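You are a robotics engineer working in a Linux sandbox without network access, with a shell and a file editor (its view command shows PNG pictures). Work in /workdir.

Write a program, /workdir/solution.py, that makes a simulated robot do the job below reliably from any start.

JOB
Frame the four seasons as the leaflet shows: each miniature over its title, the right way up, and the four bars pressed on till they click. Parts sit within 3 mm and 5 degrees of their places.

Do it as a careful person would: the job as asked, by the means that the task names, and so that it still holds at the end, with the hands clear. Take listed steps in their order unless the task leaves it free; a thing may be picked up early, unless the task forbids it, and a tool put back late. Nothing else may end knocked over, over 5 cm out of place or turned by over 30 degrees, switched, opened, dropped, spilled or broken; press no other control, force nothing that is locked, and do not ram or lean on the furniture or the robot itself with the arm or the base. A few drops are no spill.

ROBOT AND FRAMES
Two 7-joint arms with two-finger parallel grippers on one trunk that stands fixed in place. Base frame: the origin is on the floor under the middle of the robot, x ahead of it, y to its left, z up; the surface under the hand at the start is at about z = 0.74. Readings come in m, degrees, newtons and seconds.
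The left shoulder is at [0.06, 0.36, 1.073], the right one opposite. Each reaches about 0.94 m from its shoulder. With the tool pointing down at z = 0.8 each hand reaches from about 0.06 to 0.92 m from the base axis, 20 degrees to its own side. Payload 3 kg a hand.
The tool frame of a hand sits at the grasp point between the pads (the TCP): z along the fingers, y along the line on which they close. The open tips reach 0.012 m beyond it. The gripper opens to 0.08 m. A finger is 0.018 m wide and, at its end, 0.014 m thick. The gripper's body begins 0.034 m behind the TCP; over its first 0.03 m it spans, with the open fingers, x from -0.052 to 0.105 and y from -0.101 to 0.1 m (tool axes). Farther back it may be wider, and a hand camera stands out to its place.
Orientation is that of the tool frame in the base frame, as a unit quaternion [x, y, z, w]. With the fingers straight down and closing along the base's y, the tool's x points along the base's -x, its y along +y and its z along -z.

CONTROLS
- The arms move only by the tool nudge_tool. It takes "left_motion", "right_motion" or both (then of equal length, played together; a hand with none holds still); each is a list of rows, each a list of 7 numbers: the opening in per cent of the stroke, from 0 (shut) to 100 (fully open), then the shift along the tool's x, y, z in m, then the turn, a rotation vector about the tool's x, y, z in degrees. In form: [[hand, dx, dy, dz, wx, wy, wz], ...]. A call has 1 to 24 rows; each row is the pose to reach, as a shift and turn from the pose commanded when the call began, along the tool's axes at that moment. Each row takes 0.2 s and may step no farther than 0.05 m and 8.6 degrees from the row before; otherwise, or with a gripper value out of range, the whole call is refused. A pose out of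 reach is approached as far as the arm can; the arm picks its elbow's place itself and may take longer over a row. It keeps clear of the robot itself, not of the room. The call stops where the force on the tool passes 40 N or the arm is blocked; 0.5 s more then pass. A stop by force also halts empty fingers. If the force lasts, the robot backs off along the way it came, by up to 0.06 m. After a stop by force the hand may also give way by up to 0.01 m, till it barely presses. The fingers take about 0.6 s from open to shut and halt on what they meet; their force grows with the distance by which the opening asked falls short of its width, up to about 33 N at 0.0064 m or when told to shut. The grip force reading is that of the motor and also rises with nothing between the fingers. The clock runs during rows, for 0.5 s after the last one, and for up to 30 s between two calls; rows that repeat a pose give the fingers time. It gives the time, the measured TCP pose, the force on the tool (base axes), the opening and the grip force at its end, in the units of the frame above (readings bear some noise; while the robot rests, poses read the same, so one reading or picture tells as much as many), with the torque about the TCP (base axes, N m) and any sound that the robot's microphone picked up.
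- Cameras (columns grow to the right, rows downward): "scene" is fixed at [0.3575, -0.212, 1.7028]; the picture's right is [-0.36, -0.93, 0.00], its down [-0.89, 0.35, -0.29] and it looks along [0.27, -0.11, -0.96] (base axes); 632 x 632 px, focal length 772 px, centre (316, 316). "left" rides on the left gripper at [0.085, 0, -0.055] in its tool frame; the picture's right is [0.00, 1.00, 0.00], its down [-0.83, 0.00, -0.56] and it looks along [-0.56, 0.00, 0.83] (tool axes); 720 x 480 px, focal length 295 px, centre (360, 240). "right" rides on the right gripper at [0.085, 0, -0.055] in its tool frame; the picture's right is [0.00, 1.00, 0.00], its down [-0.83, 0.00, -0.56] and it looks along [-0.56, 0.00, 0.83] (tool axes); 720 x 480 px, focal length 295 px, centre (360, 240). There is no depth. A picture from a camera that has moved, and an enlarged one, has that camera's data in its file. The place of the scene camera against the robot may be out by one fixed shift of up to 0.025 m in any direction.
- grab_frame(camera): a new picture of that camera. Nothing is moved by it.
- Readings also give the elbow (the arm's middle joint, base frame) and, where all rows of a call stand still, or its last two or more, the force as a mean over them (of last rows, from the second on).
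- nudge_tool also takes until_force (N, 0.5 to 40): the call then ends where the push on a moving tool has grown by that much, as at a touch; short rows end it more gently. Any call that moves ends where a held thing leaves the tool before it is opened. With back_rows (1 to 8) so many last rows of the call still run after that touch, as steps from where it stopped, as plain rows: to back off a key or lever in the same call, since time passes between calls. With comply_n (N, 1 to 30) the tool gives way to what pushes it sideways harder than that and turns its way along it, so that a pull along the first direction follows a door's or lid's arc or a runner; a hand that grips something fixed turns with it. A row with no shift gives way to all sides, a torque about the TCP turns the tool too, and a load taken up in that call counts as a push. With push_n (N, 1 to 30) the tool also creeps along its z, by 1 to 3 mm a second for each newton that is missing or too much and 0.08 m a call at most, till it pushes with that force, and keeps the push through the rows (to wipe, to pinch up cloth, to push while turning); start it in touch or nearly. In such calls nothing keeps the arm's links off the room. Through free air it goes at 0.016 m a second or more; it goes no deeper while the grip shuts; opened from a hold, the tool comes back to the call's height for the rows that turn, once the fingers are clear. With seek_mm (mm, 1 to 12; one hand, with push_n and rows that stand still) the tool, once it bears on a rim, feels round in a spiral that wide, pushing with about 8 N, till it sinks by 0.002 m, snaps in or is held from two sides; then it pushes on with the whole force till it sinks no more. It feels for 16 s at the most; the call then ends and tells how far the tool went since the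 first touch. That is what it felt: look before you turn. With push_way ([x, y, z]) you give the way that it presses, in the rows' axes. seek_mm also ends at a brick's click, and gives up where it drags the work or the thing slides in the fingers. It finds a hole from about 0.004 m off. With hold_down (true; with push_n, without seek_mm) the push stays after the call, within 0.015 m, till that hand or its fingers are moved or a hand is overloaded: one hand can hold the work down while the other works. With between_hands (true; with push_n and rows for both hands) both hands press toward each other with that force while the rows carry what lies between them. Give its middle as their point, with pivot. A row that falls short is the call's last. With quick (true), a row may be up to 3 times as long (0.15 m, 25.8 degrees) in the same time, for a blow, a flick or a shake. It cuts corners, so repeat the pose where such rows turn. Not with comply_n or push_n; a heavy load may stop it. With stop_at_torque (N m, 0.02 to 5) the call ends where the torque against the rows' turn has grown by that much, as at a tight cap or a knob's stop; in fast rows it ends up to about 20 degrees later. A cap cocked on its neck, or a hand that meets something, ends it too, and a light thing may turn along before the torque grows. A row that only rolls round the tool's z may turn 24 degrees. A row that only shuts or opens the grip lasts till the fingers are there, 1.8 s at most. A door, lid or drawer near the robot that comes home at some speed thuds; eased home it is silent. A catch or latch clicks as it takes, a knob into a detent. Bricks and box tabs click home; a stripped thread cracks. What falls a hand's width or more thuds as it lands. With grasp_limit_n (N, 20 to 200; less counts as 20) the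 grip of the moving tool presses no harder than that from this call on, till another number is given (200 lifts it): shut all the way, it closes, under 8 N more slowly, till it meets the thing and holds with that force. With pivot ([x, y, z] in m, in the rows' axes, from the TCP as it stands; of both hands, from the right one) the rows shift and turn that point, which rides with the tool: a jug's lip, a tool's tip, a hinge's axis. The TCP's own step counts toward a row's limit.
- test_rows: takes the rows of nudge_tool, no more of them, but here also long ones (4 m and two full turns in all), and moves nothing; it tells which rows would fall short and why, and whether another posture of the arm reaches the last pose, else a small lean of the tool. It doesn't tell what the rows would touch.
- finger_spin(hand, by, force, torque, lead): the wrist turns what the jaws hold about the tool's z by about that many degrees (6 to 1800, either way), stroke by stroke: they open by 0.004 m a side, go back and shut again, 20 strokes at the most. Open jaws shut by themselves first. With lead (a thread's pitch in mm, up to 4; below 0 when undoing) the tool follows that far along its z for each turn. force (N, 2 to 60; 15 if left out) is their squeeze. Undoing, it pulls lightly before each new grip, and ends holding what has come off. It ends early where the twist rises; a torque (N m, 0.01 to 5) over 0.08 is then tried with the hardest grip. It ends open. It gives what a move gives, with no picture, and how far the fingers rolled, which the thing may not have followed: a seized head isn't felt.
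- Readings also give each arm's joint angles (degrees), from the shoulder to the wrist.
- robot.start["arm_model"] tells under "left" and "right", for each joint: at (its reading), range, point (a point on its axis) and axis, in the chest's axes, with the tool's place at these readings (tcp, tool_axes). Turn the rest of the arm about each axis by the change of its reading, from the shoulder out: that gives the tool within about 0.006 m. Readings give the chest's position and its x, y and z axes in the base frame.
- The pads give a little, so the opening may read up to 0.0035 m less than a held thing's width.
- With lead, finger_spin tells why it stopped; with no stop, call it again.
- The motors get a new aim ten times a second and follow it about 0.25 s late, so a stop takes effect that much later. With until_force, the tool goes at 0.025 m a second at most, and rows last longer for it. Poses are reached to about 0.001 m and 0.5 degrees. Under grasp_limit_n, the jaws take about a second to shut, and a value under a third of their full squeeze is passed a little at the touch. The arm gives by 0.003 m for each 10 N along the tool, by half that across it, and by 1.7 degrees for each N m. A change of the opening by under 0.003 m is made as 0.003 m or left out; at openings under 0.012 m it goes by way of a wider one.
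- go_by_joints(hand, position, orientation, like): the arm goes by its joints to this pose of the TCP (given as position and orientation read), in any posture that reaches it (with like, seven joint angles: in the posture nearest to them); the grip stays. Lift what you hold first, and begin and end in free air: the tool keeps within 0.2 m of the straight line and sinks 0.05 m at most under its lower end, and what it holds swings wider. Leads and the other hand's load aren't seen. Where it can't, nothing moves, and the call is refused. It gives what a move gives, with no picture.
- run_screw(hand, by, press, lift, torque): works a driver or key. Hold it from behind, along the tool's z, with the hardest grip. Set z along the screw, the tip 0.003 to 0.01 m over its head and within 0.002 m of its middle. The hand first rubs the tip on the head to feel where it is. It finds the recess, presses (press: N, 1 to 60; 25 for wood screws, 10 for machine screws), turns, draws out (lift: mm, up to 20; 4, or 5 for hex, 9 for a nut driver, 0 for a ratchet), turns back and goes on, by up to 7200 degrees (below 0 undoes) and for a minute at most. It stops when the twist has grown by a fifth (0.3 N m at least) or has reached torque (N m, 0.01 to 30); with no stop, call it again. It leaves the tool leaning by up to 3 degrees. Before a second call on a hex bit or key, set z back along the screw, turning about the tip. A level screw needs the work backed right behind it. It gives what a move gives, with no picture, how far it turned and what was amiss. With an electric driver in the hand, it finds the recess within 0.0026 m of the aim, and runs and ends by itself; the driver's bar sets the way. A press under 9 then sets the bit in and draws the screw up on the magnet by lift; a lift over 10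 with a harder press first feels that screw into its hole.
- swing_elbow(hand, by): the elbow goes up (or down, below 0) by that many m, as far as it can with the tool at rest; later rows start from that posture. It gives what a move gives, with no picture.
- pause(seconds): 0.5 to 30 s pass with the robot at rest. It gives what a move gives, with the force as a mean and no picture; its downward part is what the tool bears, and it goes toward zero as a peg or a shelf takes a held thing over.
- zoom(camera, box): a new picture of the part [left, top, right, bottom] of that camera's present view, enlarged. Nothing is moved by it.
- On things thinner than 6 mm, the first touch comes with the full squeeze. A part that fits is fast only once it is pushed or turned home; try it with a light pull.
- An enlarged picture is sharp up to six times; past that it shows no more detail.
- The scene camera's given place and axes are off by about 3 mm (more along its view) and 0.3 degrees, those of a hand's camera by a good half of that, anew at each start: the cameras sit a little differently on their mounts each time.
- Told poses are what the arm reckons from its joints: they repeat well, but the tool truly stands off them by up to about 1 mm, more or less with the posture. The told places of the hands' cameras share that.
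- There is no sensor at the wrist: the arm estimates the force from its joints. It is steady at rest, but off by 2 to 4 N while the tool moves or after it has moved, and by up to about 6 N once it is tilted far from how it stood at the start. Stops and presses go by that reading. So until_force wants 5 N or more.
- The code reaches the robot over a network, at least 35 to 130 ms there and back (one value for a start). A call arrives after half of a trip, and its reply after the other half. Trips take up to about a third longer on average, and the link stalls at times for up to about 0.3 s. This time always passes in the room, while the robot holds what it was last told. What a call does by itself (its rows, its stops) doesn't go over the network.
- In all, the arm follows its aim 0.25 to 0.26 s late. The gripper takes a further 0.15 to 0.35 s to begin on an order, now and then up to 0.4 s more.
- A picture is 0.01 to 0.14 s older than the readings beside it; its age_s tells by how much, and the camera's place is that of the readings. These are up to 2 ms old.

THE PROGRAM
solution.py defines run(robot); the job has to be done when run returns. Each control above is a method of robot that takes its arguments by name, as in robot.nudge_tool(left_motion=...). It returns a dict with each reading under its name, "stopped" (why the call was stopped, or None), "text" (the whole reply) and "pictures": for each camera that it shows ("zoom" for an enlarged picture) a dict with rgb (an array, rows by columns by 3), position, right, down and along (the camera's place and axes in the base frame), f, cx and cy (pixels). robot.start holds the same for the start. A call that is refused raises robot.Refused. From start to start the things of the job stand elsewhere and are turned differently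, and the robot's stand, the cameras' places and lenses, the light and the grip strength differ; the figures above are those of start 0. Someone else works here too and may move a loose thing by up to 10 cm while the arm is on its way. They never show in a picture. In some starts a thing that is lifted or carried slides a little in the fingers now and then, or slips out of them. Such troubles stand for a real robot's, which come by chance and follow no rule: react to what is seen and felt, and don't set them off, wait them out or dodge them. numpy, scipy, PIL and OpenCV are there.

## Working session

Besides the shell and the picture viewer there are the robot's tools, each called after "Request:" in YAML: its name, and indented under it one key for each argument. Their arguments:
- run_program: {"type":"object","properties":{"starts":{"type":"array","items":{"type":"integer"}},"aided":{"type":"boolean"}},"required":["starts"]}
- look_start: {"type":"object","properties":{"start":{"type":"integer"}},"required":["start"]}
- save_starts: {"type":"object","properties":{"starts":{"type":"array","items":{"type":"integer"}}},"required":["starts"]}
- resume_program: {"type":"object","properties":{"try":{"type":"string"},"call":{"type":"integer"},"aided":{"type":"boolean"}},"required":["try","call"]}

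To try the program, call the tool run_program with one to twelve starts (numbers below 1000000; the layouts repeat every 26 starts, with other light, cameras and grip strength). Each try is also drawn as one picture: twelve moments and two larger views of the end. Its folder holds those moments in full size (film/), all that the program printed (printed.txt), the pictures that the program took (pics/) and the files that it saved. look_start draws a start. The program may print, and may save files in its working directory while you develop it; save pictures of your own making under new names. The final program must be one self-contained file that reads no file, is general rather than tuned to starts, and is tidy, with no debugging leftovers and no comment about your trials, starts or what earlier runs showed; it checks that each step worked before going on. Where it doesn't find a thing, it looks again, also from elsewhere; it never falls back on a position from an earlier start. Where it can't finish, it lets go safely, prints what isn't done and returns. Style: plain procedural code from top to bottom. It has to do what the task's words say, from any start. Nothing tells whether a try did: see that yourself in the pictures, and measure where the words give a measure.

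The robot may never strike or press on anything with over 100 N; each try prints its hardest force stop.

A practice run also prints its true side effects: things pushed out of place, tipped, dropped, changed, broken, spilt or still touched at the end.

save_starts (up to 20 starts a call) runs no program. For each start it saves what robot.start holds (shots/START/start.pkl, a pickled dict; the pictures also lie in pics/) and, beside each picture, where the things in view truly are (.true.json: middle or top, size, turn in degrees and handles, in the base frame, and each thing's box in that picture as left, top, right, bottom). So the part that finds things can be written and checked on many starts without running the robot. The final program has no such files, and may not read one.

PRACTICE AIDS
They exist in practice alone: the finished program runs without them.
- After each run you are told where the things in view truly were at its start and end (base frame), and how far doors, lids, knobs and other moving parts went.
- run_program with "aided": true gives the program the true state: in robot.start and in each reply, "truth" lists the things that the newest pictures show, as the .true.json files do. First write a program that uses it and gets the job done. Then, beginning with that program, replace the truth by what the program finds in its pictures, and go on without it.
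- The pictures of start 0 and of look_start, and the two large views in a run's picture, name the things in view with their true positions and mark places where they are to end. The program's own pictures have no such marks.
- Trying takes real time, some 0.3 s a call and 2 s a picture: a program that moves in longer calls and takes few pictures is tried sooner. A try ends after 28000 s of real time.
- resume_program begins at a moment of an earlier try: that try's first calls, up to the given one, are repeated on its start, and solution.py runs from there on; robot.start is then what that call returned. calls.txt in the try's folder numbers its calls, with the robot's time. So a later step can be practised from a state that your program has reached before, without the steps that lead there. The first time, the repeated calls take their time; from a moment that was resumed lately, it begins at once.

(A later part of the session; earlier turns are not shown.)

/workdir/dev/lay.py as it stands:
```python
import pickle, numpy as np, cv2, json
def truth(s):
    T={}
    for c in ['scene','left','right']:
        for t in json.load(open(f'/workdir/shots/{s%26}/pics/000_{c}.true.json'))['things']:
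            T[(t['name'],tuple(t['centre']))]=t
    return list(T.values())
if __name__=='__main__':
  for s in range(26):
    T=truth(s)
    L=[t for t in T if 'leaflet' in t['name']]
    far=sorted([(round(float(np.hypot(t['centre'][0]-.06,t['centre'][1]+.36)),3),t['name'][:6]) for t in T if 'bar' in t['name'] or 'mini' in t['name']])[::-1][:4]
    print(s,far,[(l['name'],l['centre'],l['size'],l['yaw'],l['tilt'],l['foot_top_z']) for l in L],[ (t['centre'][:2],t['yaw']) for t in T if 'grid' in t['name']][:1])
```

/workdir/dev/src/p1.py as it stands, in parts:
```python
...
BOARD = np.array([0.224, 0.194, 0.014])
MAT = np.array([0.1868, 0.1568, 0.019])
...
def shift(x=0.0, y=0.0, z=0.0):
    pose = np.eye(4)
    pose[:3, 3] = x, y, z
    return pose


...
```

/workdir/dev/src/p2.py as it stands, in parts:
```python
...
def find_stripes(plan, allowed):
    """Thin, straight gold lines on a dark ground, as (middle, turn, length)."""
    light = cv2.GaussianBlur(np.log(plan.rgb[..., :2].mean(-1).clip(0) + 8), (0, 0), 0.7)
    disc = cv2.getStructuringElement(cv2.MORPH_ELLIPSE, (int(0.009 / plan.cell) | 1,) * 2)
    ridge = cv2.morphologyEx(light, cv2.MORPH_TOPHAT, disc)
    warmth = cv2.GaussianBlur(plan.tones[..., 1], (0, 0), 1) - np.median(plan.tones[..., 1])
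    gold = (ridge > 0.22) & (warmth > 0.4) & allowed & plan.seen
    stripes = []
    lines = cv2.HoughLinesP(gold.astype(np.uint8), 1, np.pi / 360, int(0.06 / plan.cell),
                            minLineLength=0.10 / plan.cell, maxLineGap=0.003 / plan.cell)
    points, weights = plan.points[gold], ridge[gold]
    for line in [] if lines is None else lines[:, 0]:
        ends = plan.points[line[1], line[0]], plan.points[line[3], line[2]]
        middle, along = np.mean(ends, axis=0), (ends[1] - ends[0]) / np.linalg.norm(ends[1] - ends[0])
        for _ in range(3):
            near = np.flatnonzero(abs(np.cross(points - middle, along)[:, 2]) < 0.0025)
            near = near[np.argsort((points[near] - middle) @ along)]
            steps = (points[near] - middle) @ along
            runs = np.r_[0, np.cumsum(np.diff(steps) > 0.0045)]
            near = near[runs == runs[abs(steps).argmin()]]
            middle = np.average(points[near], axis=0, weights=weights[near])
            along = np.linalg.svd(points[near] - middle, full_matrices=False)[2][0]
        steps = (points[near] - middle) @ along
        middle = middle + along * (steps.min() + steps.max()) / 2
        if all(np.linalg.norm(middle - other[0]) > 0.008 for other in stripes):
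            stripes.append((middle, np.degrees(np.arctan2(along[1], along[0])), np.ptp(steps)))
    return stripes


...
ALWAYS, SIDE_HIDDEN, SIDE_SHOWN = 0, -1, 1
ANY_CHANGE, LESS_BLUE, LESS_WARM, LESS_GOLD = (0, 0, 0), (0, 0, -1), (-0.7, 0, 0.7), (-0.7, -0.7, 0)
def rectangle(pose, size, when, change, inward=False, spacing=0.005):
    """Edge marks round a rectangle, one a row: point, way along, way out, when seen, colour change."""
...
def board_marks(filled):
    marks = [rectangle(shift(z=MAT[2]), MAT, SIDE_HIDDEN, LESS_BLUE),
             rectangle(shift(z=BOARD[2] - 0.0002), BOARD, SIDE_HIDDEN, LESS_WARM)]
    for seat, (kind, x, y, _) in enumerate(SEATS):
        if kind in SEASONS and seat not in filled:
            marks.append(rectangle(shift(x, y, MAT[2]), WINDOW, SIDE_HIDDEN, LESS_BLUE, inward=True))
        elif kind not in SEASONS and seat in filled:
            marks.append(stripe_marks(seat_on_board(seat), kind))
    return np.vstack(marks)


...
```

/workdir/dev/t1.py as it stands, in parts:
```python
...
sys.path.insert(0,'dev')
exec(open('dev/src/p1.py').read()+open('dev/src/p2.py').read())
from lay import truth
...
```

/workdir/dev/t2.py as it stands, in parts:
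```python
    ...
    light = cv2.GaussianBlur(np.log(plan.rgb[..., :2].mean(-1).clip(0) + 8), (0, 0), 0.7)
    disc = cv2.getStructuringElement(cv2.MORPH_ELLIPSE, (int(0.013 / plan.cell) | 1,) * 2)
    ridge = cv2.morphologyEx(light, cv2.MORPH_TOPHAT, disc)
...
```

View /workdir/dev/a.png

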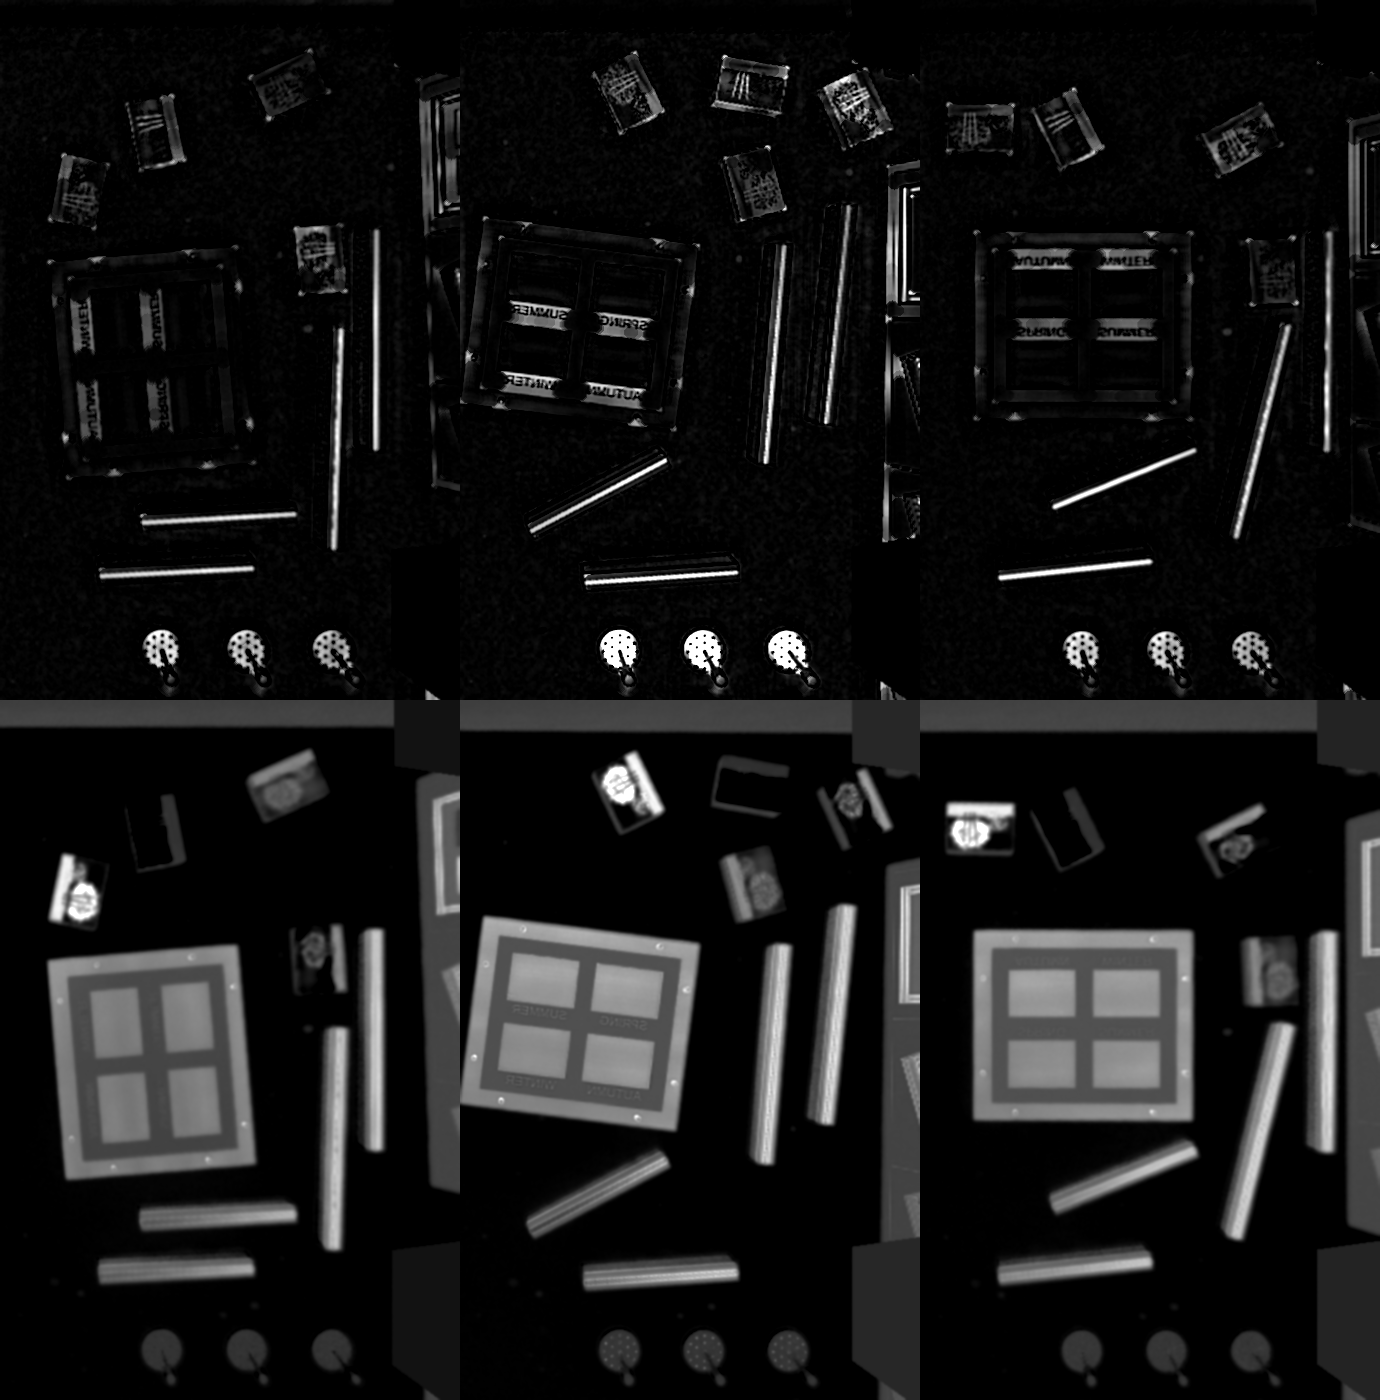

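```bash
cd /workdir && cat runs/007_start39/pics/005_zoom.json; python - <<'E'
import pickle
t,c,r=pickle.load(open('runs/007_start39/P.pkl','rb'))[0]
print({k:v for k,v in c.items() if k!='rgb'}); print({k:v for k,v in r.items() if k!='pictures'})
s=pickle.load(open('shots/3/start.pkl','rb')); print(s.keys()); print(s['arm_model']['right'])
import numpy as np
for k in range(26):
    s=pickle.load(open(f'shots/{k}/start.pkl','rb')); print(k,s['left_position'],s['right_position'],s['right_orientation'],s['chest position'],round(s['pictures']['right']['f']),s['pictures']['right']['rgb'].shape)
E
```

```text
{"position": [0.5537, -0.2388, 1.3149], "right": [-0.0024, 1.0, 0.0001], "down": [0.9447, 0.0023, 0.3281], "along": [0.328, 0.0009, -0.9447], "f": 417.0, "cx": 360.0, "cy": 338.8, "age_s": 0.039}{'position': array([ 0.5537, -0.2388,  1.3149]), 'right': array([-2.4e-03,  1.0e+00,  1.0e-04]), 'down': array([0.9447, 0.0023, 0.3281]), 'along': array([ 3.280e-01,  9.000e-04, -9.447e-01]), 'f': 417.0, 'cx': 360.0, 'cy': 338.8, 'age_s': 0.039}
{'stopped': None, 'text': "time_s: 7.3\nleft_position: [0.3995, 0.3497, 1.0801]\nleft_orientation: [0.0, 1.0, 0.0, 0.0]\nleft_ft_force: [0.0, -0.2, 1.3]\nleft_ft_torque: [0.06, -0.16, -0.01]\nleft_gripper_width: 0.08\nleft_gripper_force: 0.0\nleft_joint angles: [12.5, -39.0, -9.8, 153.0, -6.7, 65.8, 7.7]\nleft_elbow: [-0.07, 0.403, 1.37]\nright_position: [0.6212, -0.2393, 1.239]\nright_orientation: [-0.002, 0.991, 0.0, -0.131]\nright_ft_force: [1.4, 1.0, 1.5]\nright_ft_torque: [-0.3, 0.01, 0.17]\nright_gripper_width: 0.08\nright_gripper_force: 0.1\nright_joint angles: [4.2, 15.5, 8.5, 71.2, 1.0, 108.2, 12.7]\nright_elbow: [0.222, -0.3362, 1.356]\nright joints allow a turn about the tool's z of: [110.0, -220.0]\nchest position: [0.0002,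 0.0001, 1.0728]\nchest axes: [[1.0, 0.0, 0.0], [0.0, 1.0, 0.0], [0.0, 0.0, 1.0]]", 'time_s': 7.3, 'left_position': [0.3995, 0.3497, 1.0801], 'left_orientation': [0.0, 1.0, 0.0, 0.0], 'left_ft_force': [0.0, -0.2, 1.3], 'left_ft_torque': [0.06, -0.16, -0.01], 'left_gripper_width': 0.08, 'left_gripper_force': 0.0, 'left_joint angles': [12.5, -39.0, -9.8, 153.0, -6.7, 65.8, 7.7], 'left_elbow': [-0.07, 0.403, 1.37], 'right_position': [0.6212, -0.2393, 1.239], 'right_orientation': [-0.002, 0.991, 0.0, -0.131], 'right_ft_force': [1.4, 1.0, 1.5], 'right_ft_torque': [-0.3, 0.01, 0.17], 'right_gripper_width': 0.08, 'right_gripper_force': 0.1, 'right_joint angles': [4.2, 15.5, 8.5, 71.2, 1.0, 108.2, 12.7], 'right_elbow': [0.222, -0.3362, 1.356], "right joints allow a turn about the tool's z of": [110.0, -220.0], 'chest position': [0.0002, 0.0001, 1.0728], 'chest axes': [[1.0, 0.0, 0.0], [0.0, 1.0, 0.0], [0.0, 0.0, 1.0]], 'truth': [{'name': 'frame backboard', 'centre': [0.653, -0.186, 0.752], 'size': [0.224, 0.194, 0.024], 'yaw': -95.0, 'tilt': 0, 'foot_top_z': [0.74, 0.764]}, {'name': 'autumn miniature', 'centre': [0.579, -0.36, 0.748], 'size': [0.068, 0.048, 0.016], 'yaw': -78.0, 'tilt': 0, 'foot_top_z': [0.74, 0.756]}, {'name': 'winter miniature', 'centre': [0.657, -0.42, 0.748], 'size': [0.068, 0.048, 0.016], 'yaw': 79.0, 'tilt': 0, 'foot_top_z': [0.74, 0.756]}, {'name': 'spring miniature', 'centre': [0.792, -0.468, 0.748], 'size': [0.068, 0.048, 0.016], 'yaw': -24.0, 'tilt': 0, 'foot_top_z': [0.74, 0.756]}, {'name': 'summer miniature', 'centre': [0.824, -0.291, 0.748], 'size': [0.068, 0.048, 0.016], 'yaw': 86.0, 'tilt': 0, 'foot_top_z': [0.74, 0.756]}, {'name': 'long frame bar', 'centre': [0.837, -0.11, 0.752], 'size': [0.224, 0.018, 0.024], 'yaw': -88.0, 'tilt': 0, 'foot_top_z':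 [0.74, 0.764]}, {'name': 'short frame bar', 'centre': [0.718, -0.031, 0.752], 'size': [0.018, 0.157, 0.024], 'yaw': -93.0, 'tilt': 0, 'foot_top_z': [0.74, 0.764]}, {'name': 'long frame bar', 'centre': [0.876, -0.209, 0.752], 'size': [0.224, 0.018, 0.024], 'yaw': -90.0, 'tilt': 0, 'foot_top_z': [0.74, 0.764]}, {'name': 'short frame bar', 'centre': [0.676, 0.023, 0.752], 'size': [0.018, 0.157, 0.024], 'yaw': -93.0, 'tilt': 0, 'foot_top_z': [0.74, 0.764]}, {'name': 'yellow rinsing cup', 'centre': [0.665, 0.195, 0.762], 'size': [0.054, 0.054, 0.045], 'yaw': 90.0, 'tilt': 0, 'foot_top_z': [0.74, 0.785]}]}
dict_keys(['stopped', 'text', 'time_s', 'left_position', 'left_orientation', 'left_ft_force', 'left_ft_torque', 'left_gripper_width', 'left_gripper_force', 'left_joint angles', 'left_elbow', 'right_position', 'right_orientation', 'right_ft_force', 'right_ft_torque', 'right_gripper_width', 'right_gripper_force', 'right_joint angles', 'right_elbow', 'chest position', 'chest axes', 'pictures', 'arm_model'])
{'at': [-6.78, -31.6, 2.52, 159.59, 1.7, 51.98, -5.71], 'range': [[-164.0, 164.0], [-99.0, 99.0], [-164.0, 164.0], [6.0, 174.0], [-164.0, 164.0], [-33.0, 179.0], [-209.0, 119.0]], 'point': [[0.06, -0.36, 0.0], [0.06, -0.36, 0.0], [-0.1044, -0.3404, 0.2691], [-0.0343, -0.3451, 0.3123], [0.3176, -0.3776, 0.1409], [0.3176, -0.3776, 0.1409], [0.4052, -0.3863, 0.0339]], 'axis': [[0.0, 0.0, 1.0], [0.1181, 0.993, 0.0], [-0.5203, 0.0619, 0.8517], [0.0809, 0.9965, -0.023], [0.7841, -0.0779, -0.6157], [0.0991, 0.9951, 0.0004], [0.0003, 0.0003, -1.0]], 'slides': [False, False, False, False, False, False, False], 'tcp': [0.4052, -0.3863, -0.0661], 'tool_axes': [[-1.0, -0.0004, -0.0003], [-0.0004, 1.0, 0.0003], [0.0003, 0.0003, -1.0]]}
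0 [0.6043, 0.0446, 1.0831] [0.4153, -0.4827, 1.0843] [-0.001, 1.0, 0.0, 0.0] [0.0001, 0.0, 1.073] 295 (480, 720, 3)
1 [0.5266, 0.0114, 1.0638] [0.403, -0.3359, 1.0412] [0.0, 1.0, 0.0, 0.0] [0.0, -0.0001, 1.073] 295 (480, 720, 3)
2 [0.4806, 0.0655, 1.037] [0.3771, -0.3533, 1.0371] [0.001, 1.0, 0.001, 0.0] [0.0001, -0.0002, 1.073] 295 (480, 720, 3)
3 [0.5138, 0.0714, 1.0142] [0.4053, -0.386, 1.0069] [0.0, 1.0, 0.0, 0.0] [-0.0001, -0.0002, 1.073] 295 (480, 720, 3)
4 [0.4058, 0.0628, 1.0563] [0.5582, -0.4198, 1.057] [0.0, 1.0, 0.0, 0.0] [-0.0, 0.0001, 1.0731] 295 (480, 720, 3)
5 [0.5409, -0.0104, 1.0548] [0.4138, -0.3779, 0.9933] [0.001, 1.0, 0.0, 0.0] [-0.0001, 0.0001, 1.073] 295 (480, 720, 3)
6 [0.4793, 0.0745, 1.0308] [0.4341, -0.3359, 1.0646] [-0.001, 1.0, 0.0, 0.0] [-0.0001, -0.0001, 1.073] 295 (480, 720, 3)
7 [0.6503, 0.0457, 1.007] [0.4322, -0.3619, 1.0366] [0.0, 1.0, 0.0, 0.0] [-0.0, 0.0, 1.0731] 295 (480, 720, 3)
8 [0.5834, -0.0365, 1.0444] [0.4117, -0.4249, 1.0686] [-0.002, 1.0, 0.0, 0.0] [0.0001, 0.0001, 1.073] 295 (480, 720, 3)
9 [0.4836, 0.0397, 1.0365] [0.4665, -0.3795, 0.9975] [0.001, 1.0, 0.0, 0.0] [0.0002, 0.0001, 1.073] 295 (480, 720, 3)
10 [0.4793, 0.0721, 0.9955] [0.4207, -0.3824, 0.9831] [0.0, 1.0, 0.0, 0.0] [0.0001, -0.0002, 1.0731] 295 (480, 720, 3)
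11 [0.6594, 0.1487, 1.0501] [0.5502, -0.4059, 1.0818] [0.0, 1.0, 0.0, 0.0] [-0.0, 0.0, 1.0729] 295 (480, 720, 3)
12 [0.479, 0.0775, 0.9955] [0.5233, -0.4304, 1.0218] [-0.001, 1.0, 0.0, 0.0] [-0.0, -0.0, 1.0729] 295 (480, 720, 3)
13 [0.6586, 0.1228, 1.0061] [0.4232, -0.3384, 1.0268] [0.0, 1.0, 0.0, 0.0] [0.0001, -0.0002, 1.0729] 295 (480, 720, 3)
14 [0.6245, 0.0458, 1.0558] [0.3604, -0.3246, 1.0846] [0.0, 1.0, 0.0, 0.0] [0.0001, 0.0001, 1.073] 295 (480, 720, 3)
15 [0.4784, 0.0811, 1.0496] [0.4038, -0.3936, 1.0226] [-0.001, 1.0, 0.0, 0.0] [0.0001, 0.0001, 1.0731] 295 (480, 720, 3)
16 [0.5265, 0.0319, 1.0314] [0.359, -0.4294, 1.0547] [0.0, 1.0, 0.0, 0.0] [0.0001, -0.0001, 1.0731] 295 (480, 720, 3)
17 [0.4083, 0.0448, 1.079] [0.4033, -0.3903, 1.0774] [-0.001, 1.0, 0.0, -0.001] [-0.0002, 0.0001, 1.073] 295 (480, 720, 3)
18 [0.6601, 0.0273, 1.0548] [0.4386, -0.3065, 1.0645] [0.001, 1.0, 0.0, 0.0] [-0.0002, -0.0003, 1.073] 295 (480, 720, 3)
19 [0.6326, 0.0152, 1.0718] [0.4132, -0.4096, 1.0658] [0.0, 1.0, 0.0, 0.0] [0.0, 0.0001, 1.0731] 295 (480, 720, 3)
20 [0.6722, 0.027, 1.0725] [0.5096, -0.3737, 1.0563] [0.0, 1.0, 0.0, 0.0] [0.0, 0.0001, 1.0729] 295 (480, 720, 3)
21 [0.6166, 0.0998, 1.0802] [0.3808, -0.3657, 1.0852] [0.001, 1.0, 0.001, -0.002] [0.0001, 0.0, 1.0729] 295 (480, 720, 3)
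22 [0.4831, 0.0439, 1.0414] [0.4256, -0.3632, 1.0392] [-0.004, 1.0, -0.002, -0.001] [0.0, -0.0, 1.0729] 295 (480, 720, 3)
23 [0.5676, 0.0008, 1.0005] [0.4038, -0.3879, 1.0439] [0.0, 1.0, 0.001, 0.0] [-0.0001, 0.0001, 1.0729] 295 (480, 720, 3)
24 [0.4825, 0.0502, 1.0345] [0.3824, -0.3723, 1.0512] [-0.001, 1.0, -0.001, 0.0] [-0.0001, 0.0, 1.0729] 295 (480, 720, 3)
25 [0.5336, 0.0374, 1.0028] [0.4295, -0.3162, 1.0123] [0.002, 1.0, 0.0, 0.001] [0.0, 0.0, 1.073] 295 (480, 720, 3)
```

```bash
cd /workdir && python - <<'E'
s=open('dev/src/p2.py').read()
s=s.replace("int(0.009 / plan.cell) | 1","int(0.013 / plan.cell) | 1").replace("(ridge > 0.22) & (warmth > 0.4)","(ridge > 0.25) & (warmth > 0.15)")
s=s.replace("""             rectangle(shift(z=BOARD[2] - 0.0002), BOARD, SIDE_HIDDEN, LESS_WARM)]""","""             rectangle(shift(z=BOARD[2]), MAT, SIDE_SHOWN, LESS_BLUE),
             rectangle(shift(z=BOARD[2] - 0.0002), BOARD, SIDE_HIDDEN, LESS_WARM),
             rectangle(shift(), BOARD, SIDE_SHOWN, LESS_WARM)]""")
open('dev/src/p2.py','w').write(s)
E
python dev/t1.py
```

```text
28 board 0.83 q 1.00/0.90 (2,-2,0) wall -0.586 foot 0.942 front 0.346 t=1.9
    sum 0.88 q0.84(3,-2,-0) spr 0.91 q0.88(2,-2,-0) win 0.89 q0.83(3,-2,-0) aut 0.92 q0.77(3,-1,0) t=5.6
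    222 q0.99(3,-2,-0) 220 q0.99(3,-2,0) 154 q1.00(2,-2,-0) 123 q0.78(233,-322,82) 153 q1.00(2,-1,0) t=6.6
33 board 0.89 q 1.00/0.87 (1,1,-0) wall -0.580 foot 0.940 front 0.344 t=1.7
    sum 0.86 q0.96(-1,0,-0) spr 0.91 q0.89(-2,1,-0) win 0.88 q0.81(-0,1,-1) aut 0.92 q0.88(1,2,-1) t=5.4
    221 q1.00(1,1,-1) 220 q0.95(1,0,-0) 154 q1.00(0,1,-1) 154 q1.00(1,1,-1) t=6.3
34 board 0.90 q 1.00/0.97 (0,-1,1) wall -0.632 foot 0.836 front 0.344 t=1.8
    sum 0.90 q0.81(-1,2,-1) spr 0.93 q0.79(-1,1,0) win 0.83 q0.85(-0,0,1) aut 0.94 q0.85(1,1,1) t=5.1
    134 q0.66(226,-302,-85) 221 q0.98(-1,-0,1) 220 q0.94(-0,0,-0) 155 q0.97(-1,-1,1) 154 q1.00(-2,-0,0) t=6.0
35 board 0.86 q 1.00/0.90 (3,-1,0) wall -0.536 foot 0.946 front 0.344 t=1.8
    sum 0.88 q0.84(4,-3,-1) spr 0.93 q0.91(3,-2,-0) win 0.87 q0.82(4,-4,0) aut 0.94 q0.81(2,-3,0) t=5.5
    137 q0.65(237,-343,-85) 223 q0.98(4,-1,-0) 222 q0.99(4,-2,0) 123 q0.88(244,-335,-85) 155 q0.99(3,0,0) 155 q0.98(3,-0,0) t=6.4
39 board 0.87 q 1.00/0.87 (0,-1,0) wall -0.534 foot 0.942 front 0.346 t=1.7
    sum 0.89 q0.99(-1,-0,0) spr 0.92 q0.79(-0,-1,-0) win 0.89 q0.71(-1,-0,0) aut 0.93 q0.89(-0,-1,-0) t=5.1
    220 q1.00(1,-1,0) 221 q0.95(0,-1,-0) 153 q1.00(0,-1,-0) 153 q1.00(0,-1,0) t=6.0
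40 board 0.85 q 1.00/0.89 (0,2,0) wall -0.530 foot 0.938 front 0.340 t=1.7
    sum 0.89 q0.85(-1,5,1) spr 0.92 q0.90(-1,4,-0) win 0.84 q0.85(0,4,1) aut 0.92 q0.68(1,4,-0) t=5.1
    219 q1.00(-1,3,1) 219 q1.00(-0,3,0) 154 q0.97(-1,1,0) 153 q0.93(-1,1,0) t=6.0
48 board 0.84 q 1.00/0.92 (-1,-1,0) wall -0.534 foot 0.938 front 0.346 t=1.5
    sum 0.85 q0.91(-2,-1,-0) spr 0.92 q0.93(-3,-1,-0) win 0.88 q0.82(-2,0,-1) aut 0.92 q0.78(-1,0,0) t=4.7
    221 q0.97(-2,-1,0) 220 q0.98(-3,-2,0) 153 q1.00(-2,-3,-0) 154 q1.00(-2,-2,0) 112 q0.67(168,-348,-86) t=5.5
49 board 0.86 q 1.00/0.85 (0,2,0) wall -0.530 foot 0.942 front 0.346 t=1.7
    sum 0.91 q0.86(-1,3,-1) spr 0.92 q0.90(-1,2,0) win 0.91 q0.64(-1,4,0) aut 0.92 q0.71(1,3,-0) t=5.0
    219 q0.99(1,2,-0) 219 q0.94(-0,2,-0) 154 q0.97(0,2,-0) 154 q0.97(0,1,-0) t=5.9
```

```bash
cd /workdir && python -c "
import cv2,numpy as np,pickle
L=pickle.load(open('runs/004_start0/P.pkl','rb')); print([l[0] for l in L])
ims=[l[1]['rgb'][...,::-1] for l in L if l[0] in ('b0z','b2z','b4z','b6z')]
cv2.imwrite('dev/a.png',np.vstack([np.hstack(ims[:2]),np.hstack(ims[2:])]))
"; tail -22 runs/004_start0/solution.py
```

```text
['b0', 'b0z', 'b0p', 'b1', 'b1z', 'b1p', 'b2', 'b2z', 'b3', 'b3z', 'b4', 'b4z', 'b5', 'b5z', 'b6', 'b6z', 'b7', 'b7z', 'autumn', 'autumnz', 'winter', 'winterz', 'spring', 'springz', 'summer', 'summerz', 'bar', 'barz', 'side', 'sidez', 'side2', 'side2z']
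    r=move(robot,r,'left',[0.45,0.3,1.08],down(0))
    k=0
    for p,R in [([0.66,-0.24,0.92],down(0,30)),([0.53,-0.24,0.86],down(0,0)),([0.60,-0.28,0.88],down(90,0)),([0.60,-0.20,0.92],down(90,30)),([0.65,-0.24,0.88],down(170,0)),([0.55,-0.24,0.92],down(170,30)),([0.60,-0.28,0.92],down(60,0)),([0.60,-0.20,0.88],down(-60,0))]:
        r=move(robot,r,'right',p,R); r=move(robot,r,'right',p,R)
        print(r['right_position'],r['right_joint angles'],r['stopped'])
        c=shot(robot,f'b{k}','right'); zoom_on(robot,f'b{k}z',c,B)
        if k in(0,1):
            zoom_on(robot,f'b{k}p',c,[[0.50,-0.33,0.752],[0.50,-0.26,0.752],[0.56,-0.33,0.752]])
        k+=1
    for n in ['autumn','winter','spring','summer']:
        t=T[n+' miniature']; p=np.array(t['centre'])+[0.03,0.04,0.14]
        r=move(robot,r,'right',p,down(0,25)); c=shot(robot,n,'right'); zoom_on(robot,n+'z',c,corners(t))
    r=move(robot,r,'right',[0.62,-0.08,0.86],down(0,0)); c=shot(robot,'bar','right')
    zoom_on(robot,'barz',c,[[0.55,-0.1,0.74],[0.55,-0.06,0.74],[0.6,-0.08,0.77]])
    r=move(robot,r,'right',[0.62,-0.15,0.95],down(0,0))
    print(robot.test_rows(right_motion=[[100,-0.2,0,0.18,0,0,0],[100,-0.26,0,0.18,0,0,0]]))
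    r=move(robot,r,'left',[0.55,0.2,0.95],down(-90,-50))
    c=shot(robot,'side','left'); shot(robot,'sidez','left',[200,0,600,300])
    r=move(robot,r,'right',[0.62,-0.15,0.95],down(90,0))
    c=shot(robot,'side2','left'); shot(robot,'side2z','left',[200,0,600,300])
    print(r['text'])
    pickle.dump(LOG,open('P.pkl','wb'))
```

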